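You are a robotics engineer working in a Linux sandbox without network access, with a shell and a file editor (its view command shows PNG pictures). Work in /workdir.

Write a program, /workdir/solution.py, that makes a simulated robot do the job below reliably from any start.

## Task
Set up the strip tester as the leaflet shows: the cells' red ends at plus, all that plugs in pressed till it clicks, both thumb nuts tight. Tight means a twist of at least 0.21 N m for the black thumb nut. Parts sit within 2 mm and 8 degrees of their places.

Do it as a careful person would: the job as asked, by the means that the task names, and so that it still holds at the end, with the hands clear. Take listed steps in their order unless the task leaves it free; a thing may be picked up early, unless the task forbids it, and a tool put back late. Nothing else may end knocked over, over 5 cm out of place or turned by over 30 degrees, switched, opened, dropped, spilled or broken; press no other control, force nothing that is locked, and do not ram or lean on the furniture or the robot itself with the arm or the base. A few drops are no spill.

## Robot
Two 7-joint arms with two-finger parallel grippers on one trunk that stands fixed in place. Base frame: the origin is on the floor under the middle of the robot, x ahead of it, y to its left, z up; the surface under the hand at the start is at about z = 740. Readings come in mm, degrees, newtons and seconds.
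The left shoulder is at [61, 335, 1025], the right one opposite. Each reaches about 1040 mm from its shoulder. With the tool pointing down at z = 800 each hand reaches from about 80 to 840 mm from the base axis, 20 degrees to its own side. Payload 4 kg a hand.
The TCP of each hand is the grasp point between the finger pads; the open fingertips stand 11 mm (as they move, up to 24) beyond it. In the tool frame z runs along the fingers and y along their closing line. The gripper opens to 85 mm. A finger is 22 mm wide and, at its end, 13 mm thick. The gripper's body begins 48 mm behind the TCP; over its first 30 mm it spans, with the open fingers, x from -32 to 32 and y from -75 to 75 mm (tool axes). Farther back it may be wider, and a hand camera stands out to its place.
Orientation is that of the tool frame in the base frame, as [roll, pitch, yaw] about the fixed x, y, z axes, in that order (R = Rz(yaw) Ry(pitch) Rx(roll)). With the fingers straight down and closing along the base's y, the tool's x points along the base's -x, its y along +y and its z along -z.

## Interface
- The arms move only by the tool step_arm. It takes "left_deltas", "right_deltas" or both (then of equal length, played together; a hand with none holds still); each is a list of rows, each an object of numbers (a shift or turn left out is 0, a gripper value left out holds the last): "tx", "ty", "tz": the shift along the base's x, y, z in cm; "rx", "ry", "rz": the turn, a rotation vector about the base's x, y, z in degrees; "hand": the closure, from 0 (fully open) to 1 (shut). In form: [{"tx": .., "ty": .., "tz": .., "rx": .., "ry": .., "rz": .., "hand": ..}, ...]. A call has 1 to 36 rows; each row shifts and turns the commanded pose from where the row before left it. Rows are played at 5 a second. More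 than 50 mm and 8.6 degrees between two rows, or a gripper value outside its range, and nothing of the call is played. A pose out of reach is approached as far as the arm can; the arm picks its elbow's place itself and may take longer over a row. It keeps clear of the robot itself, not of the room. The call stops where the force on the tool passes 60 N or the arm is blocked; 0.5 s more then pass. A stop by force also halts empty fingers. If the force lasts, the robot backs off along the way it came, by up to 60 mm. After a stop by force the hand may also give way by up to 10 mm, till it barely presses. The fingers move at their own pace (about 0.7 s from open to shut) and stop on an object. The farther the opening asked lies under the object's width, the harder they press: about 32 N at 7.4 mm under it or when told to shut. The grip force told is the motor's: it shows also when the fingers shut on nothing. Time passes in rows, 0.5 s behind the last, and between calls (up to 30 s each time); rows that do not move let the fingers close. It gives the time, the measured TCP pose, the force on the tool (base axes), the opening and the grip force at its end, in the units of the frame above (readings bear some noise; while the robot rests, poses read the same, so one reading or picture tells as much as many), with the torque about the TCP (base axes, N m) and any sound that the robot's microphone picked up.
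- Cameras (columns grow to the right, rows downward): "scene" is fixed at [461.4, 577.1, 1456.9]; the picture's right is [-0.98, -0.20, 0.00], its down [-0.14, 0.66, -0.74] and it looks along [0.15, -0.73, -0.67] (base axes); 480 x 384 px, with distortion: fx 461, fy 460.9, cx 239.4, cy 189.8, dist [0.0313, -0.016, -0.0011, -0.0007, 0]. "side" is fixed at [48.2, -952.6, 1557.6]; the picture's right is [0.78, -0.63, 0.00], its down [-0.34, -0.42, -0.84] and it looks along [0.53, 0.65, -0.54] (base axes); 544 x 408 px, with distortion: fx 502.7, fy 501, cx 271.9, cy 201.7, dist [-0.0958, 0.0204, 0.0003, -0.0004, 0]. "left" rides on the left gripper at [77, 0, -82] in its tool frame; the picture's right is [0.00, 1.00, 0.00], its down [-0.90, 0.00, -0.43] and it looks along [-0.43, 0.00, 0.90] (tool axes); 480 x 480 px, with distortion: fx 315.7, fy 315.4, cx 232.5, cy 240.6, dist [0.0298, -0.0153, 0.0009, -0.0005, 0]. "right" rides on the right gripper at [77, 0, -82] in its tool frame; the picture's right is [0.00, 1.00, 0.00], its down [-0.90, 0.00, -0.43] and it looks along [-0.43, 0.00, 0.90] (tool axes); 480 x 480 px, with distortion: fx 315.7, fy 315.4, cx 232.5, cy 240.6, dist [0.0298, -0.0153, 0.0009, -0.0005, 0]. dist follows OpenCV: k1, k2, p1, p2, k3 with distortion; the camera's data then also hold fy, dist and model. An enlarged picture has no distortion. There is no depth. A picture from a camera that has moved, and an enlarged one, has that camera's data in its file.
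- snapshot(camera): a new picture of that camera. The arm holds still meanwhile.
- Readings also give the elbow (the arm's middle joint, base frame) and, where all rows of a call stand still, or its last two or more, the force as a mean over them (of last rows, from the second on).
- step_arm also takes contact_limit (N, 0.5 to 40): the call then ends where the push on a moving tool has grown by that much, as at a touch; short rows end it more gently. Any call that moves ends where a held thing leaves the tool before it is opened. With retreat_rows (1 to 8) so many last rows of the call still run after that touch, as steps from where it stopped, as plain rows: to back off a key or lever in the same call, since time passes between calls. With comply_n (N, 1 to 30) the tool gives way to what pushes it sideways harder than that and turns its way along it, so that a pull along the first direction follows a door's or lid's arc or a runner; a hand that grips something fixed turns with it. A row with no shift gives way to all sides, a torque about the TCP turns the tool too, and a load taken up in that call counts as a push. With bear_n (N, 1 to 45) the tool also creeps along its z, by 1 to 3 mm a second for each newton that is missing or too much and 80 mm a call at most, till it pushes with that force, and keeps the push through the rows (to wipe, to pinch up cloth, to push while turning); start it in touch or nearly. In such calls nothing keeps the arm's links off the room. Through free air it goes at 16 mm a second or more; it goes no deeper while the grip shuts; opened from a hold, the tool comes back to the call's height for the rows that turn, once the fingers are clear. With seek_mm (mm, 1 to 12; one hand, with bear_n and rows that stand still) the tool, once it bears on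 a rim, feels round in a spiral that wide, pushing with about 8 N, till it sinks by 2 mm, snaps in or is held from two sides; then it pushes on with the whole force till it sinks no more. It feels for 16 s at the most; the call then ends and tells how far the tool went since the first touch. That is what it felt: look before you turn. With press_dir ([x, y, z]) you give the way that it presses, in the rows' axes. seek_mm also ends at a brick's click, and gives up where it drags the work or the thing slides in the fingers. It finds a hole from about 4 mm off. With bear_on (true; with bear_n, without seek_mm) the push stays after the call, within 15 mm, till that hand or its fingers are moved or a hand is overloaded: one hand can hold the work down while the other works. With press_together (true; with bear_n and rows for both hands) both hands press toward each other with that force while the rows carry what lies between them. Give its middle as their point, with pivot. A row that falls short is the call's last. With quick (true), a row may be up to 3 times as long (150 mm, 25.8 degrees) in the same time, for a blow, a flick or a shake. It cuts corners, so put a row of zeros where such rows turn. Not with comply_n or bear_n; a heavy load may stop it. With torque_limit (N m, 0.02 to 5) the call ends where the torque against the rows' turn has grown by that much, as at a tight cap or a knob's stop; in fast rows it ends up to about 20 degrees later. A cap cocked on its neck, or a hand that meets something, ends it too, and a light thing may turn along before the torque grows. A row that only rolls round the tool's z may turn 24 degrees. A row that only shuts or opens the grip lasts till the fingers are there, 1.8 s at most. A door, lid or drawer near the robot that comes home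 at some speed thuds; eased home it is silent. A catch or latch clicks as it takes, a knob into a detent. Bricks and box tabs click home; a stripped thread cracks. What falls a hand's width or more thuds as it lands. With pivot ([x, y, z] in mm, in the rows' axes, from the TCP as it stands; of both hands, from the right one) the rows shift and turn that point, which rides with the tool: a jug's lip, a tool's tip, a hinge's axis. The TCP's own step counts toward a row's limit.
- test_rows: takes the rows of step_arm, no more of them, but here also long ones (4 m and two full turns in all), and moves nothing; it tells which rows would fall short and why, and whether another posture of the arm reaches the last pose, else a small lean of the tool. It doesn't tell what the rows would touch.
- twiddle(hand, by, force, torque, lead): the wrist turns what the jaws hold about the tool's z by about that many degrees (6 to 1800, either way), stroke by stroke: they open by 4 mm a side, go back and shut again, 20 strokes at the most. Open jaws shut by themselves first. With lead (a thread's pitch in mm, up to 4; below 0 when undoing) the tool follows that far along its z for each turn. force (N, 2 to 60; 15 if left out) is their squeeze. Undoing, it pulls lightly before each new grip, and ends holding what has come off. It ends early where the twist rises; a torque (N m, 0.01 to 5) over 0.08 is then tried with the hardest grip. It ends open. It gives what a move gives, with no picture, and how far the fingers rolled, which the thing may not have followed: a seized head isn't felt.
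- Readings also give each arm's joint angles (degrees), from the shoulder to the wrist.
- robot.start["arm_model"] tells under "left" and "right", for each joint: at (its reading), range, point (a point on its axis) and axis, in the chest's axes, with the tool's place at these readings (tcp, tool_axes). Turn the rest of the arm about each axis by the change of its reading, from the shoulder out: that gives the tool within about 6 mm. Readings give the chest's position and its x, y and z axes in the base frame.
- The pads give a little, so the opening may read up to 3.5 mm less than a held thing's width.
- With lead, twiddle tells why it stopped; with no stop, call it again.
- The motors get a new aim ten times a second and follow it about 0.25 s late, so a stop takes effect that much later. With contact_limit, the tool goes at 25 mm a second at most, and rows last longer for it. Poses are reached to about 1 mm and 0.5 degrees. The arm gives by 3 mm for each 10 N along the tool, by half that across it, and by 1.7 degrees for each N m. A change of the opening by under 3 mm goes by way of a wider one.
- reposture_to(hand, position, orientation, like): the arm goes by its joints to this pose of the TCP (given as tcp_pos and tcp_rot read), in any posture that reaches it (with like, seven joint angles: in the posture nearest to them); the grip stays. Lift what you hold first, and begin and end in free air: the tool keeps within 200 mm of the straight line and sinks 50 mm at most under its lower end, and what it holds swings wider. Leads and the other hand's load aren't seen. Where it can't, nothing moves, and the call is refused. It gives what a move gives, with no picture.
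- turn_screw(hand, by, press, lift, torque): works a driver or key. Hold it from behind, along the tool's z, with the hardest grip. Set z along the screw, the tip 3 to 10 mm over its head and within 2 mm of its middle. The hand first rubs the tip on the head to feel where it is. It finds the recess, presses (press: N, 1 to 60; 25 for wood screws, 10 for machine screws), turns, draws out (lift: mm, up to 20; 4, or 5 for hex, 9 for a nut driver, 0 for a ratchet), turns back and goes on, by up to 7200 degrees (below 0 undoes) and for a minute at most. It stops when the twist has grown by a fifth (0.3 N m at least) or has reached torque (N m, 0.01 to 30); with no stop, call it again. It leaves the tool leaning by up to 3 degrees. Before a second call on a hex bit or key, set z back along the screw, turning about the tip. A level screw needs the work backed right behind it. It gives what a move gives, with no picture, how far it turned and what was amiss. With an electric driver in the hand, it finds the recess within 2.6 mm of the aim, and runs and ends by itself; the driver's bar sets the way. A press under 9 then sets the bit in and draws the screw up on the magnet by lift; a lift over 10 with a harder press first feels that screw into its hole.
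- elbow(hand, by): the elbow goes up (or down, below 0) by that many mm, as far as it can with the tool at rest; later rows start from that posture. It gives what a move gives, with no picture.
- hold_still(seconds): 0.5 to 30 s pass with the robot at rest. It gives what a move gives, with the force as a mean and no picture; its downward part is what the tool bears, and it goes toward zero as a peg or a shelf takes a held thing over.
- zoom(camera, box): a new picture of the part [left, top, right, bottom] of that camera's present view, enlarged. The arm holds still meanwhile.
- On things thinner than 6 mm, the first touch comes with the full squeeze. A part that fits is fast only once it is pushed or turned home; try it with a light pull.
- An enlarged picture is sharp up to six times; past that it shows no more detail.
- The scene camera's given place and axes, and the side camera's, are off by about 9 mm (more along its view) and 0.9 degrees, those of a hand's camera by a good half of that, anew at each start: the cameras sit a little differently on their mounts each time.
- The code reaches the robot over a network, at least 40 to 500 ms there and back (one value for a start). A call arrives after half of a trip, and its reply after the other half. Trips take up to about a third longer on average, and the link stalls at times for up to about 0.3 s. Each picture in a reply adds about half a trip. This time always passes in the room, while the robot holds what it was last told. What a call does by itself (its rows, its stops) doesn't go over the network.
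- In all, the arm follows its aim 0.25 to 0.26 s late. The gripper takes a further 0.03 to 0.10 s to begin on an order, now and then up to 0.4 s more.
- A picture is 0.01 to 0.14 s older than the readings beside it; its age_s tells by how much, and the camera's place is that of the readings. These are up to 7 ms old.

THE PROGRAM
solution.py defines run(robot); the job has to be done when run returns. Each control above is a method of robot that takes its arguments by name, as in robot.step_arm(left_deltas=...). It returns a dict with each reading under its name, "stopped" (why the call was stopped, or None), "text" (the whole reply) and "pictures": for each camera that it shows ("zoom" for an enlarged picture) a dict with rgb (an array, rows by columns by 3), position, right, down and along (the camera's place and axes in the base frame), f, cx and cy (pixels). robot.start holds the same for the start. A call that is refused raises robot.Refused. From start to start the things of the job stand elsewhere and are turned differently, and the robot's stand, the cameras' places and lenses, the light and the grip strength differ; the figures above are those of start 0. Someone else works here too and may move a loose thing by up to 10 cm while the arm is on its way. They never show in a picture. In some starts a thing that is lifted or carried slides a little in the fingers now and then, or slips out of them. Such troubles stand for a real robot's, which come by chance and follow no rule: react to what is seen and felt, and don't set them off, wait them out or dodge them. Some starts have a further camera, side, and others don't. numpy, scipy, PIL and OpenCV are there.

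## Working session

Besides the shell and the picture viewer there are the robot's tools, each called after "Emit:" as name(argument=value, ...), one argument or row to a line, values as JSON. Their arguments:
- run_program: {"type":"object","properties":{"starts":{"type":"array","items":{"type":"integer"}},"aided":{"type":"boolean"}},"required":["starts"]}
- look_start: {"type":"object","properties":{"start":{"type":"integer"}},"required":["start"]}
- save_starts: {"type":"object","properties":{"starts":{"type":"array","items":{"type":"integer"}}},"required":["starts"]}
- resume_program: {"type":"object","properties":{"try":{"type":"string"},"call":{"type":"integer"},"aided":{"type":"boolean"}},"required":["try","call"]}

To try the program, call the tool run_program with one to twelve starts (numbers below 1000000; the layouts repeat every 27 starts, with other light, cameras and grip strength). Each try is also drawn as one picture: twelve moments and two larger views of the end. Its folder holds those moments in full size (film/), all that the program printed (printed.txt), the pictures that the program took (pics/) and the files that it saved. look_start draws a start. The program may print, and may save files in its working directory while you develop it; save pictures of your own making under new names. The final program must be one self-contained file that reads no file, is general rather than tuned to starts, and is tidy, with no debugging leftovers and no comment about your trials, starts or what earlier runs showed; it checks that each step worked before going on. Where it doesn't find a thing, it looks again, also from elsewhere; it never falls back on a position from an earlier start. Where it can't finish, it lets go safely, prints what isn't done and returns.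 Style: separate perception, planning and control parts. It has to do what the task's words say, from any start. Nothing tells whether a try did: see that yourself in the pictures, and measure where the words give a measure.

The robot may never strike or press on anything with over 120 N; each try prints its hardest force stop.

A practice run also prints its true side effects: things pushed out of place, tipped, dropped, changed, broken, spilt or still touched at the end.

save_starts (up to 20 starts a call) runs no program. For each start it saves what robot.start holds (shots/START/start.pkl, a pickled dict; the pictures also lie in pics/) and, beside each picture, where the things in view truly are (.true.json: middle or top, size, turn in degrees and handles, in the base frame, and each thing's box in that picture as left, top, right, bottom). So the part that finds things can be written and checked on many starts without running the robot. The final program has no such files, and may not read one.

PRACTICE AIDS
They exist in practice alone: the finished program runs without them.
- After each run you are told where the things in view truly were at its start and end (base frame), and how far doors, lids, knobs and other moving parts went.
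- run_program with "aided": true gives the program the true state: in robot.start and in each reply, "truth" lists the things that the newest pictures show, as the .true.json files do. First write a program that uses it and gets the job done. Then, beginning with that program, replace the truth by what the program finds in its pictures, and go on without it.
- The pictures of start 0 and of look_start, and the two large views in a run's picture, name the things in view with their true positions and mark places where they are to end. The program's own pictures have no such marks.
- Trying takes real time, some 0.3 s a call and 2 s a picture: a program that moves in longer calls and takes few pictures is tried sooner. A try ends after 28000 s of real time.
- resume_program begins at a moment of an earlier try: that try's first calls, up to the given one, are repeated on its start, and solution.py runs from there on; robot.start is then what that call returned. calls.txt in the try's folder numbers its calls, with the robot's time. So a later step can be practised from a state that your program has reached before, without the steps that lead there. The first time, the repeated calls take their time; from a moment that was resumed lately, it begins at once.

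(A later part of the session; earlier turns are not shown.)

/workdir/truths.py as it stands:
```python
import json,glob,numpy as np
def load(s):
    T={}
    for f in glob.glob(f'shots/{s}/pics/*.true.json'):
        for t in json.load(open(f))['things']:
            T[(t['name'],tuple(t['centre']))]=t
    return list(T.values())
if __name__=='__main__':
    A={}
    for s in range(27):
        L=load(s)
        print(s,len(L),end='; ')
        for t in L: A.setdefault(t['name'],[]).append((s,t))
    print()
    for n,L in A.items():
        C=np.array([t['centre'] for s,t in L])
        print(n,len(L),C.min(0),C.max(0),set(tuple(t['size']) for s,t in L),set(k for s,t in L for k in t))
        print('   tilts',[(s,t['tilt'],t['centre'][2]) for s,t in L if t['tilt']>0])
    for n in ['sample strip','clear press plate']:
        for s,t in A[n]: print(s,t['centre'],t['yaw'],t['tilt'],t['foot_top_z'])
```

```bash
cd /workdir && cat src/p8b_route.py src/p9_rig.py src/x_debug.py src/x_drop.py
```

```text
def open_places(bench):
    """For each step of the leaflet, the kinds and poses of the places that are still empty."""
    places = [[(kind, bench.tester.pose @ pose) for kind, pose in step] for step in LEAFLET]
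    return [[(kind, pose) for kind, pose in step if not any(part.kind is kind and part.sits_at(pose, 9, 9) for part in bench.fitted)]
            for step in places]


def next_places(bench):
    """The kind to fit next by the leaflet, and the places that are open to it.

    The row of blocks grows outward from one slot, so that no block has to go between two others.
    """
    step = next(filter(None, open_places(bench)))
    kind = step[0][0]
    places = [pose for other, pose in step if other is kind]
    if kind is BLOCK:
        places = ([pose for pose in places if any(np.linalg.norm(part.pose.p - pose.p) < 25 for part in bench.fitted)]
                  or [min(places, key=lambda pose: abs(pose.p[1]))])
    return kind, places


def way_out(tool):
    """The direction, as nearly straight up as can be, in which open fingers come off a part."""
    return unit(UP - tool.R[2, 1] * tool.R[:, 1])


def roomy_opening(relief, tool, width):
    """The opening that leaves the fingers most room on both sides, toward the part and toward its neighbours."""
    width = round(width)
    return min((width + extra for extra in (6, 9, 13, 18)), key=lambda opening: 8 / (opening - width)
               + relief.crowding(tool[None], *hand_points(opening, width))[0])


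def bulk(openings, held=None):
    """Sparse points in the tool's frame on the hand, at these openings, and on what it holds; and their pads."""
    points, pads = hand_points(4 * int(max(openings) / 4 + 1), 4 * int(min(openings) / 4))
    keep = (pads > 0) & (np.arange(len(pads)) % 2 == 0) | (np.arange(len(pads)) % 5 == 0)
    cargo = held.pose.apply(held.kind.shape.points[::4]) if held else np.zeros((0, 3))
    return np.vstack([points[keep], cargo]), np.r_[pads[keep], np.zeros(len(cargo))]


def route(relief, arm, goal, points, pads):
    """Rows of poses that take the hand and its load through free air to a goal, slowly where room is short."""
    def cost(legs):
        poses = Pose.stack([pose for leg in legs for pose in in_rows(leg, 16)])
        tight = np.clip(relief.shortfall(poses, points) / 20, 0, 2)
        return (0.1 * len(tight) + 0.5 * tight.sum() + np.minimum(arm.strain(poses), 8).max()
                + relief.crowding(poses[tight > 0], points, pads + 5).sum())

    top = max(arm.aim.p[2], goal.p[2])
    detours = [[Pose([end.p[0] - pull, end.p[1], top + lift], end.R) for end in (arm.aim, goal)]
               for lift in (0, 20, 45, 80, 140) for pull in (0, 50, 110, 180)]
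    rows = []
    for leg in min((arm.legs([*corners, goal]) for corners in [[], *detours]), key=cost):
        if max(leg[0].gap(leg[-1])) > 0.5 or not rows:
            tight = relief.shortfall(Pose.stack(leg), points) > 0
            for k in range(len(leg) - 1):
                rows += in_rows(leg[k:k + 2], 16, 4.2) if tight[k:k + 2].any() else in_rows(leg[k:k + 2])
            rows.append(leg[-1])
    return rows


def hover(relief, arm, tool, points):
    """A pose in free air from which the camera sees what lies between the fingers at a tool pose."""
    pose = arm.drawn_in(tool.shifted(25 * UP - 60 * tool.R[:, 2]))
    return arm.drawn_in(pose.raised(np.clip(relief.shortfall(pose, points, 10), 0, 40)))


@functools.lru_cache(maxsize=None)
def attitudes(step, leans):
    """Tool orientations all round, step degrees apart: upright, and leaning by so much to all sides."""
    leans = [(0, 0)] + [(lean * np.cos(a), lean * np.sin(a)) for lean in leans for a in np.arange(12) * np.pi / 6]
    return np.array([tool_axes(yaw, lean) for yaw in range(-180, 180, step) for lean in leans])


def vantages(arm, target, sight, distance):
    """Tool poses from which the camera sees a target at a distance, with costs for strain and for missing a line of sight."""
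    R = attitudes(20, (12, 24, 36))
    lines = R @ [-0.26, 0, 0.966]
    poses = Pose(target - distance * lines - R @ CAMERA_MOUNT.p, R)
    return poses, arm.strain(poses) + (angle_between(lines, sight) / 15) ** 2 + np.abs(arm.posture(poses)[2] - arm.joints[6]) / 120


def vantage(relief, arm, target, sight, distance):
    """The best free pose for looking at a target along a line of sight, and its cost."""
    poses, costs = vantages(arm, target, sight, distance)
    costs = costs + np.where(relief.shortfall(poses, bulk([FULL_OPENING])[0]) > -5, np.inf, 0)
    return poses[costs.argmin()], costs.min()


def survey_stations(arm, tester):
    """Tool poses for two rows of views, three each, that cover the arm's half of the table from well above it."""
    def station(x, y, yaw, lean):
        R = tool_axes(arm.side * yaw, (lean, 0))
        return Pose(tester.apply([x, arm.side * y, 306]) - R @ CAMERA_MOUNT.p, R)

    return [station(-225, y, 25, 0) for y in (270, 160, 50)], [station(10, y, 165, 20) for y in (50, 160, 270)]


def tester_station(arm, tester):
    """The tool pose for a close view of the tester."""
    for lean in range(0, 40, 4):
        R = tool_axes(arm.side * 90, (lean, 0))
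        pose = Pose(tester.apply([0, -10, 0]) - R @ (CAMERA_MOUNT.p + [-72, 0, 229]), R)
        if arm.strain(pose) < 1:
            break
    return pose


def scout_stations(arm, tester):
    """Two tool poses side by side, clear of the leaflets, that show the leaflets and what lies at their feet."""
    poses, costs = vantages(arm, tester.apply([150, arm.side * 270, 0]), [0.5, 0, -0.87], 420)
    beside = poses.shifted(50 * poses.R[:, :, 1])
    safe = (poses.p[:, 2] > TABLE + 210) & (np.maximum(poses.p[:, 0], beside.p[:, 0]) < tester.p[0] + 20)
    best = np.where(safe, costs + arm.strain(beside), np.inf).argmin()
    return poses[best], beside[best]


def holding_stance(relief, arm, held, goal, fitting):
    """The cost and tool pose for bringing a part, as it is held, to a goal."""
    costs, tools = stances(arm, held.kind, goal, Grasps(held.pose.inverse()[None], [held.width], [0]), relief, fitting)
    return costs[0], tools[0]


def tips_at(height, lean, opening):
    """A tool pose, leaning by so many degrees, whose fingertips come down to a height over the origin."""
    R, side = tool_axes(0, (lean, 0)), PAD_HALF_WIDTH if lean >= 0 else -PAD_HALF_WIDTH
    return Pose([-side * (1 - abs(lean) / 45), 0, height] - R @ [side, 0, fingertip(opening)], R)


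def ring(pose, step):
    """A pose turned clockwise about its own z, step by step, all the way round."""
    return Pose.stack([pose @ Pose(R=about_z(-angle)) for angle in range(0, 360, step)])


def pressing_stance(relief, arms, part):
    """The arm and tool pose with which shut fingertips best rest on top of a fitted part, or (None, None)."""
    top, options = Pose([*part.centre[:2], part.corners[:, 2].max()]), []
    for arm, lean in itertools.product(arms, range(-40, 41, 10)):
        tools = ring(top, 15) @ tips_at(0, lean, 0)
        costs = arm.strain(tools.raised(15)) + relief.crowding(tools, *hand_points(0)) + (lean / 25) ** 2
        options.append((costs.min(), arm, tools[costs.argmin()]))
    cost, arm, tool = min(options, key=lambda option: option[0])
    return (arm, tool) if cost < BLOCKED else (None, None)


def nut_stroke(relief, arms, nut, busy):
    """The arm and the tool poses of the best clockwise stroke about a thumb nut's axis, or (None, None)."""
    options = []
    points, pads = hand_points(38, 28)
    for arm, lean in itertools.product(arms, (0, -12, 12, -22, 22, -32, 32, -42, 42)):
        tools = ring(nut, STROKE_STEP) @ tips_at(-4.5, lean, 28)
        costs = arm.strain(tools) + relief.crowding(tools, points[::3], pads[::3] + 2)
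        for first, count in itertools.product(range(len(costs)), range(4, 32)):
            index = (first + np.arange(count)) % len(costs)
            cost = costs[index].max() + 0.3 * costs[index].mean() + 40 / count + abs(lean) / 60 + 0.3 * (arm is not busy)
            options.append((cost, arm, tools, index))
    cost, arm, tools, index = min(options, key=lambda option: option[0])
    return (arm, [tools[k] for k in index]) if cost < BLOCKED else (None, None)
# ======================================================================================
# Control: motions and pictures
# ======================================================================================

class Trouble(Exception):
    """Something that keeps the job from going on."""


class Lost(Exception):
    """The part that was held has left the fingers."""


def closure(opening):
    return float(np.clip(1 - opening / FULL_OPENING, 0, 1))


class Rig:
    """Sends motions to the robot, takes pictures, and keeps the readings and the sounds heard."""

    def __init__(self, robot):
        self.robot = robot
        self.arms = [Arm(name, robot.start) for name in ("left", "right")]
        self.sounds = []

    def call(self, control, **arguments):
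        reply = getattr(self.robot, control)(**arguments)
        for arm in self.arms:
            arm.read(reply)
        for line in reply["text"].splitlines():
            if line.startswith("heard:"):
                self.sounds += [sound.strip() for sound in line[6:].split(",")]
        return reply

    def heard(self, sound):
        """Whether that sound came since it was last asked for."""
        came = sound in self.sounds
        self.sounds = [other for other in self.sounds if other != sound]
        return came

    def follow(self, arm, steps, opening=None, **options):
        """Play one row for each step: a pose to go to, or an opening to wait for. Gives why it was stopped, or None.

        opening is one that the fingers take on the way.
        """
        rows, aim = [], arm.aim
        for step in steps:
            if isinstance(step, Pose):
                change = [*(step.p - aim.p) / 10, *turn_vector(step.R @ aim.R.T)]
                rows.append(dict(zip(("tx", "ty", "tz", "rx", "ry", "rz"), map(float, change))))
                aim = step
            else:
                rows.append({"hand": closure(step)})
        if opening is not None:
            rows[0]["hand"] = closure(opening)
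        for first in range(0, len(rows), 36):
            stopped = self.call("step_arm", **{f"{arm.name}_deltas": rows[first:first + 36]}, **options)["stopped"]
            if stopped:
                break
        arm.settle(None if stopped or "bear_n" in options else aim)
        return stopped

    def glide(self, arm, goal, opening=None):
        """Move straight to a goal, high over the table."""
        if self.follow(arm, in_rows(arm.legs([goal])[0]) + [arm.drawn_in(goal)], opening):
            raise Trouble(f"the {arm.name} arm was stopped on its way")

    def slide(self, arm, goal, stride, **options):
        """Move a short way along a straight line, by so many millimetres a row."""
        return self.follow(arm, [arm.drawn_in(pose) for pose in in_rows([arm.aim, goal], stride, 4)], **options)

    def seek(self, arm, force, width):
        """Feel round for a hole below what the hand holds, and push it in."""
        self.follow(arm, [arm.aim] * 3, bear_n=force, seek_mm=width, press_dir=[0, 0, -1])

    def release(self, arm, opening, way):
        """Ease off, open the fingers, and shift the tool by way."""
        eased = arm.aim.shifted(arm.give * (np.linalg.norm(arm.force) > 3))
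        self.follow(arm, [eased, opening, *map(arm.drawn_in, in_rows([eased, eased.shifted(way)], 10))])

    def still_holds(self, arm, held):
        """Whether the fingers hold a part as they did. Raises Lost where they are empty."""
        if abs(arm.opening - held.width) > 3.5:
            self.follow(arm, [0, 0])
        if arm.opening < 2.5:
            raise Lost
        return abs(arm.opening - held.width) <= 3.5

    def untangle(self, arm, always=False):
        """At home, bring the arm back to its usual posture if it has drifted from that."""
        if arm.pose.gap(arm.home)[0] < 100 and (always or arm.swivel > 28 or arm.joints[1] < 5):
            angles = Rotation.from_matrix(arm.home.R).as_euler("xyz", degrees=True)
            with contextlib.suppress(self.robot.Refused):
                self.call("reposture_to", hand=arm.name, position=arm.home.p.tolist(), orientation=angles.tolist(),
                          like=arm.HOME_JOINTS)
            arm.settle(None)

    def picture(self, arm, centre=None, radius=None):
        """A picture by a hand's camera: the whole view, or enlarged to a radius about a point."""
        corner, size = np.zeros(2), PICTURE_SIZE
        if radius:
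            seen = (arm.pose @ arm.camera).local(centre)
            size = int(np.clip(2 * arm.focal * radius / max(seen[2], 1.0), 80, PICTURE_SIZE))
            corner = np.clip(seen[:2] / max(seen[2], 1.0) * arm.focal + arm.principal - size / 2, 0, PICTURE_SIZE - size)
        left, top = map(int, corner)
        return View(self.robot.zoom(camera=arm.name, box=[left, top, left + size, top + size])["pictures"]["zoom"], arm)

    def room_views(self):
        """New pictures by all the cameras."""
        return [View(self.robot.snapshot(camera=name)["pictures"][name]) for name in self.robot.start["pictures"]]
import pickle,time,traceback,sys
np.set_printoptions(suppress=True,precision=1,linewidth=250,floatmode='fixed')
class D:
    f=None;t=0.;hunts=[];plans=[];views=[];fits=[];depth=0;job=None;truth=None
def P(*a):
    if D.f: print(f'{D.t:6.1f}'+' '*D.depth,*a,file=D.f,flush=True)
def ps(p): y,l=yaw_and_lean(p.R);return f'{p.p} y{y:.0f} l{l.round().astype(int)}'
def dv(a,b,R=np.eye(3)): return f'{(a.p-b.p)@R}{turn_vector(a.R@b.R.T)@R}'
def desc(x):
    if isinstance(x,Arm):return x.name[0].upper()
    if isinstance(x,Part):return f'<{x.kind.name} {x.centre} t{x.pose.tilt:.0f} h{x.pose.heading:.0f} s{x.score:.2f}>'
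    if isinstance(x,Kind):return x.name
    if isinstance(x,Move):return f'<move {x.cost:.1f} {desc(x.arm)} {desc(x.part)} pick {ps(x.pick)} w{x.width:.0f} to {x.goal and x.goal.p} {"fit" if x.fitting else "STAGE"}>'
    if isinstance(x,Pose):return f'{x.p}'
    if isinstance(x,(tuple,)):return ' '.join(map(desc,x))
    if isinstance(x,(list,set,dict)):return f'[{len(x)}]'
    return str(x)
def trace(cls,name):
    f=getattr(cls,name)
    def g(self,*a,**k):
        P(name.upper(),*map(desc,a));D.depth+=1
        try: r=f(self,*a,**k)
        finally: D.depth-=1
        if r is not None or name=='take':P(name,'->',desc(r))
        return r
    setattr(cls,name,g)
for _n in('survey','search','take','insert','set_down','fit','press','tighten','scan','examine','verify','audit'): trace(Job,_n)
_call=Rig.call
def call(self,control,**k):
    r=_call(self,control,**k);D.t=r['t'];D.r=r
    if control!='step_arm':P(control.upper(),[a.joints for a in self.arms if a.name==k.get('hand')],r['stopped'])
    return r
Rig.call=call
_follow=Rig.follow
def follow(self,arm,poses,opening=None,**k):
    n=len(self.sounds);last=([arm.aim]+[p for p in poses if isinstance(p,Pose)])[-1];r=_follow(self,arm,poses,opening,**k)
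    st=(r or '').replace("the force on the tool changed by as much as was asked; the commanded pose now lies on the row's line, as far along as the tool got",'TOUCH')[:110]
    P('.',sys._getframe(1).f_code.co_name,desc(arm),len(poses),ps(arm.pose),'e',arm.pose.p-last.p,f'{arm.pose.gap(last)[1]:.1f}','F',arm.force,'T',(100*arm.torque).round().astype(int),f'w{arm.opening:.1f}/{arm.squeeze:.0f} sw{arm.swivel:.0f}',*[','.join(f'{j:.0f}' for j in arm.joints)]*(sys._getframe(1).f_code.co_name in('travel','glide')),*[f'{a}={b}' for a,b in k.items() if a!='press_dir'],'STOP:'*bool(r)+st,*['HEARD:'+s for s in self.sounds[n:]])
    return r
Rig.follow=follow
_picture=Rig.picture
def picture(self,arm,*a):
    v=_picture(self,arm,*a);v.n=len(D.views)
    D.views.append(dict(jpg=cv2.imencode('.jpg',v.rgb,[cv2.IMWRITE_JPEG_QUALITY,96,cv2.IMWRITE_JPEG_SAMPLING_FACTOR,cv2.IMWRITE_JPEG_SAMPLING_FACTOR_444])[1],told=(v.told.p,v.told.R),f=v.focal[0],c=v.centre,arm=arm.name,reading=(arm.pose.p,arm.pose.R),w=arm.opening,t=D.t,by=sys._getframe(1).f_code.co_name));return v
Rig.picture=picture
_refit=refit
def refit(part,views,blockers,spread,reaches,axes=np.eye(3)):
    r=_refit(part,views,blockers,spread,reaches,axes);by=sys._getframe(1).f_code.co_name
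    if by!='settle':
        P('~',by,part.kind.name,f'v{views[0].n}',f's{r.score:.2f} c{colour_fit(r,views):.2f}',f'{(r.centre-part.centre)@axes}{turn_vector(r.pose.R@part.pose.R.T)@axes}')
        D.fits.append(dict(v=[v.n for v in views],kind=part.kind.name,a=(part.pose.p,part.pose.R),b=(r.pose.p,r.pose.R),s=r.score,by=by,step=sys._getframe(2).f_code.co_name))
    return r
_sih=seen_in_hand
def seen_in_hand(held,view):
    r=_sih(held,view);a,b=view.tool@held.pose,view.tool@r.pose;kind=held.kind
    P('~ inhand',kind.name,f'v{view.n} s{r.score:.2f}',f'{r.centre-held.centre}{turn_vector(r.pose.R@held.pose.R.T)}')
    D.fits.append(dict(v=[view.n],kind=kind.name,a=(a.p,a.R),b=(b.p,b.R),s=r.score,by='inhand',step='bring'));return r
def snap(b): return dict(T=(b.tester.pose.p,b.tester.pose.R),clutter=cv2.imencode('.png',b.clutter.astype('u2'))[1],extent=b.extent,**{k:[(p.kind.name,p.pose.p,p.pose.R) for p in getattr(b,k)] for k in('fixtures','loose','fitted')})
_lik=likeliest
def likeliest(kind,views,centre,reach,ground,known,guesses=()):
    t=time.process_time();r=_lik(kind,views,centre,reach,ground,known,guesses);P(f'hunt#{len(D.hunts)} v{views[0].n if views else -1}+{len(views)} r{reach} {time.process_time()-t:.0f}s',*map(desc,r[:3]))
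    D.hunts.append(dict(kind=kind.name,v=[v.n for v in views],centre=centre,reach=reach,bench=snap(D.job.bench),guesses=[(g.p,g.R) for g in guesses],found=[(p.pose.p,p.pose.R,p.score) for p in r]));return r
_best=best_move
def best_move(*a):
    t=time.process_time();r=_best(*a);P(f'plan#{len(D.plans)} {time.process_time()-t:.1f}s');D.plans.append(dict(bench=snap(a[0]),kind=a[2][0].kind.name,goals=[(g.p,g.R) for g in a[3]]));return r
_find=find_parts
def find_parts(views,*a):
    t=time.process_time();r=_find(views,*a);P(f'find v{views[0].n}+{len(views)} {time.process_time()-t:.1f}s',*map(desc,r));return r
_init=Job.__init__
def init(self,robot): _init(self,robot);D.job=self
Job.__init__=init
_run=run
def run(robot):
    D.f=open('log.txt','w')
    try: _run(robot)
    except Exception: P(traceback.format_exc());print(traceback.format_exc()[-700:])
    j=D.job;b=j.bench;print('fitted',b and len(b.fitted),'t',D.t,'drops',getattr(D,'drops',0))
    pickle.dump(dict(views=D.views,fits=D.fits,hunts=D.hunts,plans=D.plans,arms={a.name:((a.camera.p,a.camera.R),a.camera_offset,a.white) for a in j.arms},bench=b and snap(b)),open('log.pkl','wb'))
# practice harness: let parts fall from the hand in mid-carry
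D.drops=0;D.dropped=set();D.rng=np.random.default_rng(int(time.time()*1000)%100000)
DROP_P={'probe block':.2,'end stop':.6,'sample strip':.9,'spacer sleeve':.5,'press plate':.9,'thumb nut':.5,'cell':.5,'fuse':.6,'relay':.6,'green lamp':.5,'red lamp':.5}
_travel=Job.travel
def travel(self,arm,goal,opening=None,held=None,relief=None):
    key=len(self.bench.fitted)
    if held and key not in D.dropped and np.linalg.norm(goal.p-arm.pose.p)>60:
        D.dropped.add(key)
        if D.rng.random()<DROP_P[held.kind.name]:
            rows=route(relief or Relief(self.bench),arm,goal,*bulk([arm.opening],held));k=int(len(rows)*D.rng.uniform(.3,.92));aim=arm.aim;R=[]
            for i,p in enumerate(rows[:k+3]):
                R.append(dict(zip(("tx","ty","tz","rx","ry","rz"),map(float,[*(p.p-aim.p)/10,*turn_vector(p.R@aim.R.T)]))));aim=p
                if i==k:R[-1]['hand']=closure(held.width+14)
            for f in range(0,len(R),36): self.rig.call('step_arm',**{arm.name+'_deltas':R[f:f+36]})
            arm.settle(None);P('DROP',held.kind.name,'row',k,'of',len(rows),rows[k].p);D.drops+=1
            self.rig.follow(arm,[arm.aim.raised(20),0]);return False
    return _travel(self,arm,goal,opening,held,relief)
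Job.travel=travel
```

```bash
cd /workdir && cat src/p10_job.py
```

```text
# ======================================================================================
# Control: the job
# ======================================================================================

TIGHT = 0.31
PATIENCE = 16


class Job:
    """Surveys the bench and fits the parts in the leaflet's order, checking each."""

    def __init__(self, robot):
        self.rig = Rig(robot)
        self.arms = self.rig.arms
        self.bench = None
        self.busy = None
        self.shaken = False

    # ---- Getting about

    def employ(self, arm):
        """Have only this arm out over the bench."""
        if self.busy not in (None, arm):
            self.travel(self.busy, self.busy.home)
            self.rig.untangle(self.busy)
        self.busy = arm

    def travel(self, arm, goal, opening=None, held=None, relief=None):
        """Move through free air to a goal, if need be by way of a fresh posture. Gives whether the hand got there."""
        relief = relief or Relief(self.bench)
        points, pads = bulk([arm.opening, opening or arm.opening], held)
        for target in (goal, arm.home, goal):
            if self.rig.follow(arm, route(relief, arm, target, points, pads), opening):
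                return False
            distance, angle = arm.pose.gap(arm.drawn_in(goal))
            if distance < 5 and angle < 3:
                return True
            if target is arm.home:
                self.rig.untangle(arm, True)
        arm.shunned.append(goal)
        return False

    # ---- Looking

    def survey(self):
        """Find the tester, calibrate the hand cameras on it, and map the parts and the clutter."""
        guess = rough_tester([View(picture) for picture in self.rig.robot.start["pictures"].values()])
        for attempt in range(3):
            if attempt or guess is None:
                for arm in self.arms:
                    self.rig.glide(arm, arm.home.shifted([-60 * attempt, 0, 0]))
                guess = rough_tester(self.rig.room_views())
            if guess is None:
                continue
            rows, closeups, scouts = self.sweep(guess)
            views = [view for row in rows for view in row]
            tester = calibrate(views + closeups, guess)
            if tester:
                break
        else:
            raise Trouble("the tester was not found")
        white_balance(views, tester)
        self.bench = bench = Bench(tester)
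        bench.add_loose(find_parts(views, tester.apply(SEARCH_MIDDLE), SEARCH_HALF, bench.missing, bench.fixed))
        bench.fixtures = find_parts(views, tester.apply([-170, 0, 0]), (110, 290), dict.fromkeys(HOLDERS, 1),
                                    bench.fixed + bench.loose)
        bench.map_clutter(np.vstack([stereo_points(a, b) for row in rows + scouts for a, b in zip(row, row[1:])]))

    def sweep(self, tester):
        """Take the survey's pictures: rows of views of the table, close views of the tester, and pairs of the leaflets."""
        def look(arm, station, *zoom):
            self.rig.glide(arm, station)
            return self.rig.picture(arm, *zoom)

        rows, closeups, scouts = [], [], []
        self.rig.glide(self.arms[1], self.arms[1].home)
        for arm in self.arms:
            near, far = survey_stations(arm, tester)
            rows.append([look(arm, station) for station in near])
            closeups.append(look(arm, tester_station(arm, tester), tester.apply([0, -20, 0]), 130))
            rows.append([look(arm, station) for station in far])
            scouts.append([look(arm, station) for station in scout_stations(arm, tester)])
            self.rig.glide(arm, arm.home)
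            self.rig.untangle(arm)
        return rows, closeups, scouts

    def look_round(self, target, radius=None):
        """Pictures of a point from several sides: whole views, or enlarged to a radius about it."""
        relief, views = Relief(self.bench), []
        arm = min(self.arms, key=lambda arm: vantage(relief, arm, target, -UP, 300)[1] + (arm is not self.busy))
        self.employ(arm)
        for sight in [(0.1, 0.35, -1), (0.45, 0, -1), (0.1, -0.35, -1), (-0.2, 0, -1)]:
            pose, cost = vantage(relief, arm, target, sight, 300)
            if np.isfinite(cost):
                self.travel(arm, pose, FULL_OPENING, relief=relief)
                views.append(self.rig.picture(arm, target, radius))
        return views

    def examine(self, part, reach=12):
        """Look closely for a loose part within reach of where it's thought to be. Gives whether it was found and entered."""
        bench, views = self.bench, self.look_round(part.centre, part.kind.shape.radius + reach + 6)
        found = likeliest(part.kind, views, part.centre, reach, bench.ground(), bench.solid, [part.pose])
        if found and found[0].score > SURE:
            found[0].examined = True
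            bench.add_loose(found[:1])
            return True
        return False

    def verify(self, part):
        """Whether close pictures from several sides show a part sitting at its place on the tester."""
        views = self.look_round(part.centre, part.kind.shape.radius + 12)
        seen = refit(part, views, self.blockers(part), [1.5, 1.5, 1.5, 2, 2, 2], (2, 1.2, 0.8))
        return seen.score > 0.85 * SURE and seen.sits_at(part.pose, 3.5 if part.kind.clicks else 1.9, 5)

    def search(self, kind, near):
        """Look for the missing parts of a kind: at the open places near a point, round that point, then all over the table."""
        bench = self.bench
        for other, place in next(filter(None, open_places(bench))):
            part = Part(kind, place)
            if other is kind and bench.missing[kind] and np.linalg.norm((place.p - near)[:2]) < 35 and self.verify(part):
                part.slack = kind.clicks or kind is NUT
                bench.fitted.append(part)
        spots = [bench.tester.pose.apply([x, y, 0]) for x in (-160, 60) for y in (-330, -110, 110, 330)]
        for spot in [near] + sorted(spots, key=lambda spot: np.linalg.norm(spot - near)):
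            if bench.missing[kind]:
                self.scan(kind, np.r_[spot[:2], TABLE + 20])

    def scan(self, kind, spot):
        """Look round a spot: forget the loose parts that are gone from there, and enter the missing ones of a kind."""
        bench, views = self.bench, self.look_round(spot)
        for part in list(bench.loose):
            if np.linalg.norm((part.centre - spot)[:2]) < 110 and len(views_of(part, views)) > 2:
                if settle(part, views, self.blockers(part)).score < 0.7 * FOUND:
                    bench.loose.remove(part)
        for sought in bench.missing:
            found = likeliest(sought, views, spot, 160, bench.ground(), bench.solid)
            for part in found[:2]:
                if bench.missing[sought] and part.score > 0.75 * found[0].score:
                    self.examine(part)

    def blockers(self, part):
        """The things that may hide a part."""
        return [thing.placed for thing in self.bench.solid if thing is not part]

    def sight(self, arm, part, spread, reaches):
        """A part as a close picture from where the hand is shows it."""
        view = self.rig.picture(arm, part.centre, max(part.kind.shape.radius + 20, 40))
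        return refit(part, [view], self.blockers(part), spread, reaches)

    # ---- Handling

    def approach(self, move, opening):
        """Bring the open fingers just over a part, by a close look at it. Gives the part as seen and the pick, or None."""
        arm, part, bench = move.arm, move.part, self.bench
        relief, points = Relief(bench), bulk([opening])[0]
        self.employ(arm)
        if not self.travel(arm, hover(relief, arm, move.pick, points), opening, relief=relief):
            return None
        seen = self.sight(arm, part, [3, 3, 0, 0, 0, 6], (3, 2, 1.2, 0.8))
        if seen.score < PLAIN and not part.examined:
            bench.loose.remove(part)
            if seen.score < 0.7 * FOUND or not self.examine(seen):
                self.search(part.kind, part.centre)
            return None
        if seen.score < SURE:
            seen = part
        distance, angle = seen.pose.gap(part.pose)
        pick = seen.pose @ part.pose.inverse() @ move.pick
        bench.loose[bench.loose.index(part)], seen.examined = seen, part.examined
        rise = np.clip(relief.shortfall(pick, points, 7) + 8, 25, 70)
        if distance < 3 and angle < 4 and self.travel(arm, pick.shifted(rise * way_out(pick)), relief=relief):
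            return seen, pick
        return None

    def take(self, move):
        """Pick up a part. Gives it with its pose in the tool's frame, or None."""
        arm, rig = move.arm, self.rig
        opening = roomy_opening(Relief(self.bench, move.part), move.pick, move.width)
        part, pick = self.approach(move, opening) or (None, None)
        if not part:
            return None
        self.bench.loose.remove(part)
        start = arm.aim
        rig.slide(arm, pick, 5, contact_limit=5)
        if arm.pose.gap(pick)[0] < 3:
            rig.follow(arm, [0])
            held = Held(part.kind, arm.pose.inverse() @ part.pose, part.score, None if move.goal else arm.opening)
            if arm.opening > 2.5 and abs(arm.opening - held.width) < 3:
                stuck = rig.slide(arm, arm.aim.raised(6), 3, contact_limit=12) or rig.slide(arm, arm.aim.raised(22), 9)
                if rig.still_holds(arm, held) and not stuck or arm.pose.p[2] > pick.p[2] + 20:
                    return held
        rig.release(arm, opening, start.p - arm.aim.p)
        for either in self.arms:
            either.shunned += [pick, pick @ Pose(R=about_z(180))]
        if not self.examine(part, 25):
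            self.search(part.kind, part.centre)
        return None

    def bring(self, arm, held, goal, fitting):
        """Carry a part to just over a goal and see how it sits in the fingers.

        Gives the part as held and the tool pose that puts it at the goal; that is None if it can't be done.
        """
        kind, relief, held = held.kind, Relief(self.bench), held.squared()
        snug = Relief(self.bench, sleeved=[goal]) if fitting and kind is SLEEVE else relief
        for _ in range(2):
            cost, tool = holding_stance(snug, arm, held, goal, fitting)
            if not self.rig.still_holds(arm, held) or cost > 2 * BLOCKED:
                return held, None
            cargo = held.pose.apply(kind.shape.points)
            above = tool.raised(max(kind.lead * fitting + 8, relief.shortfall(tool, cargo, 5) + 4))
            arrived = self.travel(arm, above, held=held, relief=relief)
            if not (self.rig.still_holds(arm, held) and arrived):
                return held, None
            seen = seen_in_hand(held, self.rig.picture(arm, arm.pose.apply(held.centre), max(kind.shape.radius + 12, 30)))
            if seen.score < FOUND:
                return Held(kind, held.pose, seen.score), tool
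            distance, angle = seen.pose.gap(held.pose)
            tool, held = tool @ held.pose @ seen.pose.inverse(), seen
            if distance < 3 and angle < 4:
                break
        return held, tool

    def insert(self, arm, held, tool):
        """Lower the held part into its place. Gives whether it went home."""
        rig, kind = self.rig, held.kind

        def short():
            return arm.pose.p[2] - tool.p[2]

        def home():
            return short() < 2.5 and (not kind.clicks or "snap" in rig.sounds)

        rig.heard("snap")
        entry = tool.raised(kind.lead + 4)
        rig.follow(arm, [*map(arm.drawn_in, in_rows([arm.aim, entry], 5, 2) + in_rows([entry, tool.raised(-3)], 2.5))], contact_limit=4)
        if rig.still_holds(arm, held) and short() > max(kind.lead - 3, 2.5):
            rig.seek(arm, 10, 4)
        if rig.still_holds(arm, held) and not home():
            rig.slide(arm, arm.aim.raised(-max(short(), 0) - 6), 1.5, contact_limit=13 if kind.clicks else 7)
        return home()

    def let_go(self, arm, held):
        """Open the fingers and draw them off the part. Gives the part where it was left."""
        part, tool = Part(held.kind, arm.pose @ held.pose), arm.pose
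        opening = roomy_opening(Relief(self.bench, sleeved=[part.pose] * (held.kind is SLEEVE)), tool, held.width)
        self.bench.loose.append(part)
        height = np.clip(Relief(self.bench).shortfall(tool, bulk([opening])[0], 7) + 5, 15, 60)
        self.rig.release(arm, opening, height * way_out(tool))
        self.bench.loose.remove(part)
        return part

    def set_down(self, arm, held, rest=None):
        """Put the held part on the table: in a given pose if that can be done, else on any free spot as it is held."""
        tool = None
        if rest:
            held, tool = self.bring(arm, held, rest, False)
        for _ in range(3):
            if tool is None:
                tool = spare_stance(self.bench, arm, held)
                tool = tool if tool and self.travel(arm, tool.raised(20), held=held) else None
                self.rig.still_holds(arm, held)
        if tool is None:
            raise Trouble(f"the {held.kind.name} could not be put down")
        self.rig.slide(arm, tool.raised(-12), 2.5, contact_limit=3)
        part = self.let_go(arm, Held(held.kind, held.pose, held.score, arm.opening))
        flat = laid_flat(part.kind, part.pose)
        if flat and rest:
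            self.bench.add_loose([Part(part.kind, flat)])
        elif not self.examine(part, 35):
            self.search(part.kind, part.centre)

    def fit(self, arm, held, goal):
        """Fit the held part to its place and check it. Where it doesn't go home, put it down."""
        for _ in range(2):
            held, tool = self.bring(arm, held, goal, True)
            if tool is None:
                break
            if self.insert(arm, held, tool):
                self.let_go(arm, held)
                part = Part(held.kind, goal)
                part.slack = part.kind is NUT
                return self.inspect(arm, part, tool)
            self.rig.slide(arm, tool.raised(held.kind.lead + 10), 5)
        self.set_down(arm, held)

    def inspect(self, arm, part, tool):
        """See whether a part that was let go at a tool pose sits in its place. If so, enter it as fitted; else find it."""
        bench = self.bench
        bench.fitted.append(part)
        self.travel(arm, hover(Relief(bench), arm, tool, bulk([arm.opening])[0]))
        seen = self.sight(arm, part, [1.5, 1.5, 0, 0, 0, 2], (2, 1.2, 0.8))
        if not (seen.score > SURE and seen.sits_at(part.pose, 1.7, 4) or self.verify(part)):
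            bench.fitted.remove(part)
            self.search(part.kind, part.centre)

    def press(self, part):
        """Press a fitted part home with the shut fingertips."""
        arm, tool = pressing_stance(Relief(self.bench, part), self.arms, part)
        part.slack = False
        if arm:
            self.employ(arm)
            if self.travel(arm, tool.raised(15), 0.1):
                self.rig.slide(arm, tool.raised(-6), 2, contact_limit=11)
                self.rig.slide(arm, tool.raised(20), 10)

    def tighten(self, nut):
        """Run a thumb nut down its post stroke by stroke, and turn it tight."""
        rig, bench = self.rig, self.bench
        down = nut.pose.raised(-NUT_TRAVEL)
        arm, stroke = nut_stroke(Relief(bench, nut), self.arms, down, self.busy)
        if arm:
            self.employ(arm)
        if not (arm and self.travel(arm, stroke[0].raised(30), 38)):
            raise Trouble("a thumb nut is out of reach")
        rig.slide(arm, stroke[0].raised(1), 5, contact_limit=5)
        arc, stride = STROKE_STEP * (len(stroke) - 1), 24 if angle_between(stroke[0].R[:, 2], -UP) < 5 else 16

        def at(angle):
            return stroke[0].swung(about_z(-angle), down.p)

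        def swing(first, last):
            return [at(angle) for angle in np.linspace(first, last, int(abs(last - first) / stride) + 2)[1:]]

        def reached():
            return (stroke[0].heading - arm.pose.heading + 20) % 360 - 20

        def comes_tight():
            rig.follow(arm, [0])
            twists = [0.0]
            for angle in np.arange(reached(), arc, 3)[1:16]:
                rig.follow(arm, [at(angle)])
                twists.append((arm.torque + np.cross(arm.pose.p - down.p, arm.force) / 1000)[2])
                if twists[-1] > TIGHT + 0.07 or np.mean(twists[-2:]) > TIGHT:
                    return True
            return False

        for _ in range(int(1.6 * 360 * NUT_TRAVEL / THREAD_PITCH / arc) + 3):
            if rig.follow(arm, [24, *swing(0, arc)], quick=True, torque_limit=0.13) and comes_tight():
                rig.release(arm, 38, 30 * UP)
                bench.fitted.remove(nut)
                return self.inspect(arm, Part(NUT, down), arm.pose.raised(-30))
            rig.follow(arm, [38, *[pose.raised(1) for pose in swing(reached(), 0)]], quick=True)
        raise Trouble("a thumb nut did not come tight")

    # ---- The whole

    def carry_out(self, move):
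        """Make a move. Where the part is lost on the way, find it again."""
        arm, kind = move.arm, move.part.kind
        try:
            held = self.take(move)
            if held:
                (self.fit if move.fitting else self.set_down)(arm, held, move.goal)
        except Lost:
            self.shaken = True
            self.rig.slide(arm, arm.aim.raised(30), 10)
            self.search(kind, arm.pose.p + fingertip(0) * arm.pose.R[:, 2])
        if self.rig.heard("pop"):
            for part in self.bench.fitted:
                part.slack |= part.kind.clicks and np.linalg.norm(part.centre - (move.goal or move.pick).p) < 60

    def audit(self):
        """After a fall, check the fitted parts that nothing holds down yet."""
        fitted, self.shaken = self.bench.fitted, False
        if not any(part.kind is PLATE for part in fitted):
            for part in [part for part in fitted if part.kind in (STOP, STRIP)]:
                if not self.verify(part):
                    fitted.remove(part)
                    self.search(part.kind, part.centre)

    def advance(self):
        """Do what comes next: make a fitted part fast, clear the tester of a stray part, or fit the leaflet's next part."""
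        bench = self.bench
        for part in bench.fitted:
            if part.slack and not bench.strays:
                return self.tighten(part) if part.kind is NUT else self.press(part)
        parts = bench.strays[:1]
        if parts:
            kind, self.shaken = parts[0].kind, True
            goals = [place for step in open_places(bench) for other, place in step if other is kind]
        elif self.shaken:
            return self.audit()
        else:
            kind, goals = next_places(bench)
            parts = [part for part in bench.loose if part.kind is kind]
        if not parts:
            self.search(kind, bench.tester.centre)
            if bench.missing[kind] and not any(part.kind is kind for part in bench.loose):
                raise Trouble(f"a {kind.name} was not found")
            return None
        move = best_move(bench, self.arms, parts, goals, self.busy, not bench.strays)
        if move is None:
            raise Trouble(f"no way to fit a {kind.name} was found")
        return self.carry_out(move)

    def undone(self):
        """What is still to do, in words."""
        if not self.bench:
            return ["everything"]
        return ([f"fit a {kind.name}" for step in open_places(self.bench) for kind, _ in step]
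                + [f"make a {part.kind.name} fast" for part in self.bench.fitted if part.slack])

    def do(self):
        """Do the job, for as long as it gets on."""
        self.survey()
        most = tries = 0
        while self.undone():
            if len(self.bench.fitted) > most:
                most, tries = len(self.bench.fitted), 0
                for arm in self.arms:
                    arm.shunned.clear()
            tries += 1
            if tries > PATIENCE:
                raise Trouble("the tries led nowhere")
            self.advance()

    def finish(self):
        """Lay down what the hand may still hold, and take it clear of the bench."""
        arm = self.busy
        if arm:
            if arm.squeeze > 5 and arm.opening > 2.5:
                self.rig.slide(arm, arm.aim.raised(TABLE - arm.aim.p[2]), 5, contact_limit=3)
                self.rig.release(arm, arm.opening + 12, 40 * UP)
            self.travel(arm, arm.home)


def run(robot):
    job = Job(robot)
    try:
        job.do()
    except (Trouble, robot.Refused) as trouble:
        print(f"Stopped: {trouble}. Not done: {', '.join(job.undone())}.")
    job.finish()
```

```bash
cd /workdir && cat t_det.py; cat rl.py; cat ev.sh sh.sh; ls runs | tail -8; ls; sed -n 1,60p dev.py
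```

```text
exec(open('dev.py').read())
import sys
from truths import load
NAMES={'probe block':'brown probe block','end stop':'white end stop','sample strip':'sample strip','spacer sleeve':'spacer sleeve','press plate':'clear press plate','thumb nut':'black thumb nut','cell':'teal round cell'}
KINDS={}
for st in LEAFLET:
    for k,_ in st:KINDS[k]=KINDS.get(k,0)+1
if __name__=='__main__':
  for k in sys.argv[1:]:
    s,T,arms,V=pickle.load(open(f'cal/{k}.pkl','rb'));V=[v for v in V if v.tag=='survey'];white_balance(V,T);t0=time.time()
    W={**KINDS,**{h:1 for h in HOLDERS}}
    P=find_parts(V,T.apply([-30,0,0]),SEARCH_HALF,KINDS,[Part(TESTER,T)]);P+=find_parts(V,T.apply([-170,0,0]),(110,290),{h:1 for h in HOLDERS},P+[Part(TESTER,T)]);print('layout',s,len(P),round(time.time()-t0),end=': ')
    pickle.dump([(p.kind.name,p.pose.p,p.pose.R) for p in P],open(f'cal/parts{k}.pkl','wb'))
    for kind,n in W.items():
        tr=[t for t in load(s) if t['name']==NAMES.get(kind.name)];ps=[p for p in P if p.kind is kind]
        rest=[]
        o=f'{kind.name[-6:]} {min([p.score for p in ps]+[9]):.2f}'+(f'/{max(p.score for p in rest):.2f}' if rest else '')
        if len(ps)<n and kind not in HOLDERS:o+=' MISSING'
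        if kind in HOLDERS:o+=str([T.local(p.centre)[:2].round().astype(int).tolist() for p in ps])
        if kind is STRIP:o+=f' h{ps[0].pose.heading:.0f}/'+str(tr[0]['yaw'])
        for p in ps:
            if tr:
                t=min(tr,key=lambda t:np.linalg.norm(p.centre-t['centre']));e=p.centre-t['centre']
                dy=(p.pose.heading-t['yaw']+(90 if kind is BLOCK else 0)+90)%180-90 if kind not in(NUT,SLEEVE) else 0
                if np.linalg.norm(e)>1.6 or abs(dy)>2.5:o+=f' ERR{e.round(1)}{dy:.0f}(s{p.score:.2f},t{p.pose.tilt:.0f}/{t["tilt"]})'
        if kind in HOLDERS or kind is STRIP or 'ERR' in o or 'MISS' in o:print(o,end='; ')
    print(flush=True)
exec(open('dev.py').read())
import sys
from truths import load
ST0=pickle.load(open('shots/0/start.pkl','rb'))
BY={k.name:k for k in [*[k for s in LEAFLET for k,_ in s],*HOLDERS]}
class Run:
    def __init__(s,d):
        d=d if os.path.exists(d) else sorted(glob.glob(f'runs/*_start{d}'))[-1];s.d=d
        L=s.L=pickle.load(open(d+'/log.pkl','rb'));s.arms={n:Arm(n,ST0) for n in('left','right')};s.fits=L['fits']
        for n,(c,o,w) in L['arms'].items(): a=s.arms[n];a.camera=Pose(*c);a.camera_offset=o;a.white=w
        if L['bench']:s.b=s.bench(L['bench'])
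    def bench(s,B):
        b=Bench(Pose(*B['T']));b.clutter=cv2.imdecode(B['clutter'],-1).astype('f4');b.extent=B['extent']
        for k in('fixtures','loose','fitted'): setattr(b,k,[Part(BY[n],Pose(p,R)) for n,p,R in B[k]])
        return b
    def hunt(s,n):
        h=s.L['hunts'][n];b=s.bench(h['bench']);V=[s.view(k) for k in h['v']]
        return likeliest(BY[h['kind']],V,h['centre'],h['reach'],b.ground(),b.solid,[Pose(*g) for g in h['guesses']]),V,b
    def hunt_pics(s,n,views=(0,2),size=300):
        h=s.L['hunts'][n];k=BY[h['kind']];V=[s.view(h['v'][i]) for i in views if i<len(h['v'])]
        if not h['found']: return [cv2.resize(v.rgb[:,:,::-1],(size,size),interpolation=cv2.INTER_AREA) for v in V]
        p=Part(k,Pose(*h['found'][0][:2]));return [crop(v,[p.placed],p.centre,k.shape.radius+20,size) for v in V]
    def view(s,n):
        l=s.L['views'][n];R=l['told'][1]
        v=View(dict(rgb=cv2.imdecode(l['jpg'],1),position=l['told'][0],right=R[:,0],down=R[:,1],along=R[:,2],f=l['f'],cx=l['c'][0],cy=l['c'][1]),s.arms[l['arm']])
        v.opening=l['w'];v.reading=Pose(*l['reading']);v.n=n;v.t=l['t'];return v
    def show(s,fits,out='v/a.png',cols=5,scale=.6):
        o=[];lab=[]
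        for f in fits:
            v=s.view(f['v'][0]);o.append(overlay(v,[(BY[f['kind']].shape,Pose(*f['b']))]));lab.append(f"v{v.n} {f['by'][:7]} {f['s']:.2f}")
        montage(o,out,cols,scale,lab)
#!/bin/bash
# ev.sh START t0 t1 [pattern]: events only
d=$(ls -d runs/*_start$1 | tail -1)
awk -v a=${2:-0} -v b=${3:-99999} '$1+0>=a && $1+0<=b' $d/log.txt | grep -E "${4:-DROP|STAGE|SEARCH|hunt|VERIFY|verify|PRESS|False|None|left the tool|Trace|Error|pop|thud}" | sed -E 's/ +/ /g; s/\[ /[/g; s/\.[0-9]( |\])/\1/g; s/probe |spacer |sample |press |thumb |end //g' | cut -c1-${5:-170}
#!/bin/bash
# sh.sh run t0 t1
d=$(ls -d runs/*_start$1 | tail -1); [ -d "runs/$1" ] && d=runs/$1
awk -v a=$2 -v b=$3 '$1+0>=a && $1+0<=b' $d/log.txt | grep -v 'contact_limit=6 *$' | sed -E 's/stopped in row ([0-9]+) \((left|right) hand\):/r\1/; s/contact_limit/cl/; s/ +/ /g; s/\[ /[/g; s/\]\[[-0-9. ]*\] F/] F/' | cut -c1-${4:-190}
014_start39
015_start4
015_start6
016_start6
017_start114
017_start121
017_start126
017_start132
build.py
cal
dev.py
ev.sh
exlib.py
lg.py
ll.sh
mk.sh
montage.py
pics
rl.py
runs
sh.sh
shots
solution.py
src
src_old1
src_old2
src_old3
start0
t1.py
t2.py
t_ba.py
t_bench.py
t_c1.py
t_c2.py
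t_cal.py
t_cal2.py
t_cal3.py
t_d1.py
t_d2.py
t_det.py
t_det2.py
t_dims.py
t_fetch.py
t_find.py
t_fit.py
t_fit2.py
t_grip.py
t_h2.py
t_hard.py
t_hb.py
t_hunt.py
t_joint.py
t_kin.py
t_m1.py
t_m2.py
t_m3.py
t_m4.py
t_m5.py
t_mos.py
t_or.py
t_plan.py
t_route.py
t_s1.py
t_st.py
tester.json
truths.py
v
v0.pkl
import pickle,json,glob,time,os
for _p in os.environ.get('PARTS','p0_head p1_geometry p2_hand p3_kit p4_vision p5_tester p6_parts p6b_hunt p7_bench p8_plan p8b_route p9_rig p10_job').split(): exec(compile(open(f'src/{_p}.py').read(),f'src/{_p}.py','exec'))
from montage import montage
np.set_printoptions(suppress=True,precision=2,linewidth=170)
TESTERS={int(k):v for k,v in json.load(open('tester.json')).items()}
def load_survey(d):
    s=int(d.split('start')[-1].strip('/'))%27;st=pickle.load(open(f'shots/{s}/start.pkl','rb'));arms={n:Arm(n,st) for n in('left','right')}
    L=pickle.load(open(d+'/log.pkl','rb'));V=[]
    for l in L:
        v=View(l['pic'],arms[l['hand']]);v.tag=l['tag'];v.l=l;v.opening=l.get('w',85);v.reading=Pose(l['p'],l['R']);V.append(v)
    return s,st,arms,V
def overlay(v,items,z=1,gamma=.75,crop=None):
    im=cv2.resize((255*(v.rgb[:,:,::-1]/255.)**gamma).astype('u1'),None,fx=z,fy=z,interpolation=cv2.INTER_CUBIC).copy()
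    for sh,pose in items:
        e=Edges(v,sh,pose).search(1);m=e.matched(.5)
        for u,k in zip(e.pixels,m): cv2.circle(im,(int((u[0]+.5)*z*16-8),int((u[1]+.5)*z*16-8)),12,(0,255,255) if k else (255,0,255),-1,cv2.LINE_AA,4)
    return im

def ortho(v,z,x0,x1,y0,y1,cell=1.,img=None):
    g=level_grid(np.arange(x1,x0,-cell),np.arange(y1,y0,-cell),z);px=v.project(g)
    o=v.sample(v.rgb if img is None else img,px);return o*(v.sample(v.clear,px,cv2.INTER_NEAREST)>0)[...,None]
def grid_on(o,x0,x1,y0,y1,cell=1.,step=50):
    o=np.ascontiguousarray(o)
    for x in range(int(x0//step+1)*step,int(x1),step): r=int((x1-x)/cell);o[r,::4]=(0,255,255);cv2.putText(o,str(x),(2,r-2),0,.45,(0,255,255),1)
    for y in range(int(y0//step+1)*step,int(y1),step): c=int((y1-y)/cell);o[::4,c]=(0,255,255);cv2.putText(o,str(y),(c+2,12),0,.45,(0,255,255),1)
    return o
def fit_dims(make,x0,pose,views,spread,reaches=(3,2,1.5,1,.7,.5),pspread=(5,5,0,0,0,5),blockers=()):
    """make(x)->Shape with fixed topology; numeric dims fit through edge offsets"""
    x=np.array(x0,float);spread=np.array(spread,float)
    for reach in reaches:
        sh=make(x);pose=fit_pose(sh,pose,views,pspread,(reach,),blockers=blockers)
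        E=[Edges(v,sh,pose,blockers).search(reach) for v in views]
        r=np.concatenate([(e.offset/e.scale)[e.found] for e in E]);J=[]
        for k in range(len(x)):
            s2=make(x+.02*np.eye(len(x))[k]);col=[]
            for e in E:
                P=e.local[e.found]
                if len(s2.points)==len(sh.points):
                    i=np.array([np.argmin(abs(sh.points-p).sum(1)) for p in P],int);Q=s2.points[i]
                else: Q=P
                col.append(((e.view.project(pose.apply(Q))-e.pixels[e.found])*e.across[e.found]).sum(1)/e.scale[e.found]/.02)
            J.append(np.concatenate(col))
        for k in range(6):
            if pspread[k]: J.append(np.concatenate([((e.view.project(pose.nudged(.02*np.eye(6)[k]).apply(e.local[e.found]))-e.pixels[e.found])*e.across[e.found]).sum(1)/e.scale[e.found]/.02 for e in E]))
        J=np.array(J).T;sp=np.r_[spread,[p for p in pspread if p]];d=np.zeros(len(sp))
        for _ in range(5):
            w=1/(1+((r-J@d)/(.4*reach))**2)**2
            d=np.linalg.solve(J.T@(J*w[:,None])+np.diag(sp**-2.),J.T@(w*r))
        x+=d[:len(x)];st=np.zeros(6);st[np.array(pspread)>0]=d[len(x):];pose=pose.nudged(st)
    return x,pose,np.median(abs(r))
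def crop(v,items,P,rad,out=300):
    u=v.project(np.array(P,float));r=rad*v.scale(np.array(P,float));z=out/2/r
    im=cv2.warpAffine((255*(v.rgb[:,:,::-1]/255.)**.75).astype('u1'),np.array([[z,0,out/2-z*u[0]],[0,z,out/2-z*u[1]]]),(out,out),flags=cv2.INTER_CUBIC)
    for sh,pose in items:
        e=Edges(v,sh,pose).search(1);m=e.matched(.5)
        for q,k in zip((e.pixels-u)*z+out/2,m): cv2.circle(im,(int(q[0]*16),int(q[1]*16)),14,(0,255,255) if k else (255,0,255),-1,cv2.LINE_AA,4)
    return im
```

```bash
cd /workdir && export OMP_NUM_THREADS=1 OPENBLAS_NUM_THREADS=1; (python3 t_det.py 0 1 2 3 4 5 6 > /tmp/a.txt 2>&1 & python3 t_det.py 7 8 9 10 11 12 > /tmp/b.txt 2>&1; wait); cat /tmp/a.txt /tmp/b.txt | cut -c1-330
```

```text
layout 0 23 36:  strip 0.76 h-176/-176.0; cell 0.57 ERR[-0.5  0.9 -2. ]-1(s0.59,t15/13); holder 0.66[[-150, -215]]; holder 0.58[[-140, -75]]; holder 0.56[[-140, 139]]; 
layout 1 23 37:  strip 0.72 h-90/-90.0; holder 0.54[[-150, -215]]; holder 0.55[[-140, -75]]; holder 0.69[[-139, 140]]; 
layout 2 23 31:  strip 0.76 h88/88.0; holder 0.66[[-150, -215]]; holder 0.63[[-140, -75]]; holder 0.59[[-140, 139]]; 
layout 3 23 33:  strip 0.69 h-89/-89.0; holder 0.68[[-150, -215]]; holder 0.53[[-140, -75]]; holder 0.64[[-139, 140]]; 
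layout 4 23 32:  strip 0.79 h-90/-90.0; holder 0.70[[-151, -215]]; holder 0.66[[-140, -75]]; holder 0.54[[-140, 139]]; 
layout 5 23 32:  strip 0.80 h-90/-90.0; holder 0.63[[-150, -215]]; holder 0.64[[-140, -75]]; holder 0.50[[-141, 139]]; 
layout 6 23 33:  strip 0.75 h-90/-90.0; holder 0.57[[-150, -215]]; holder 0.65[[-140, -75]]; holder 0.53[[-140, 139]]; 
layout 7 23 38:  strip 0.76 h-90/-90.0; holder 0.71[[-150, -215]]; holder 0.62[[-140, -75]]; holder 0.70[[-139, 139]]; 
layout 8 23 37:  strip 0.77 h-92/-92.0; holder 0.65[[-150, -215]]; holder 0.53[[-140, -75]]; holder 0.59[[-141, 140]]; 
layout 9 23 30:  strip 0.77 h30/30.0; holder 0.64[[-150, -215]]; holder 0.52[[-140, -75]]; holder 0.49[[-139, 105]]; 
layout 10 23 33:  strip 0.76 h-90/-90.0; cell 0.74 ERR[0.3 2.  0.9]-0(s0.76,t2/3) ERR[-0.6  2.   0.3]0(s0.74,t1/3); holder 0.61[[-150, -215]]; holder 0.62[[-140, -75]]; holder 0.61[[-141, 139]]; 
layout 11 23 31:  strip 0.75 h-5/-5.0; cell 0.60 ERR[1.6 1.8 1.3]-1(s0.60,t10/128); holder 0.64[[-150, -215]]; holder 0.64[[-140, -75]]; holder 0.54[[-140, 141]]; 
layout 12 23 32:  strip 0.79 h-89/-89.0; holder 0.66[[-150, -215]]; holder 0.55[[-140, -75]]; holder 0.57[[-141, 139]]; 
```

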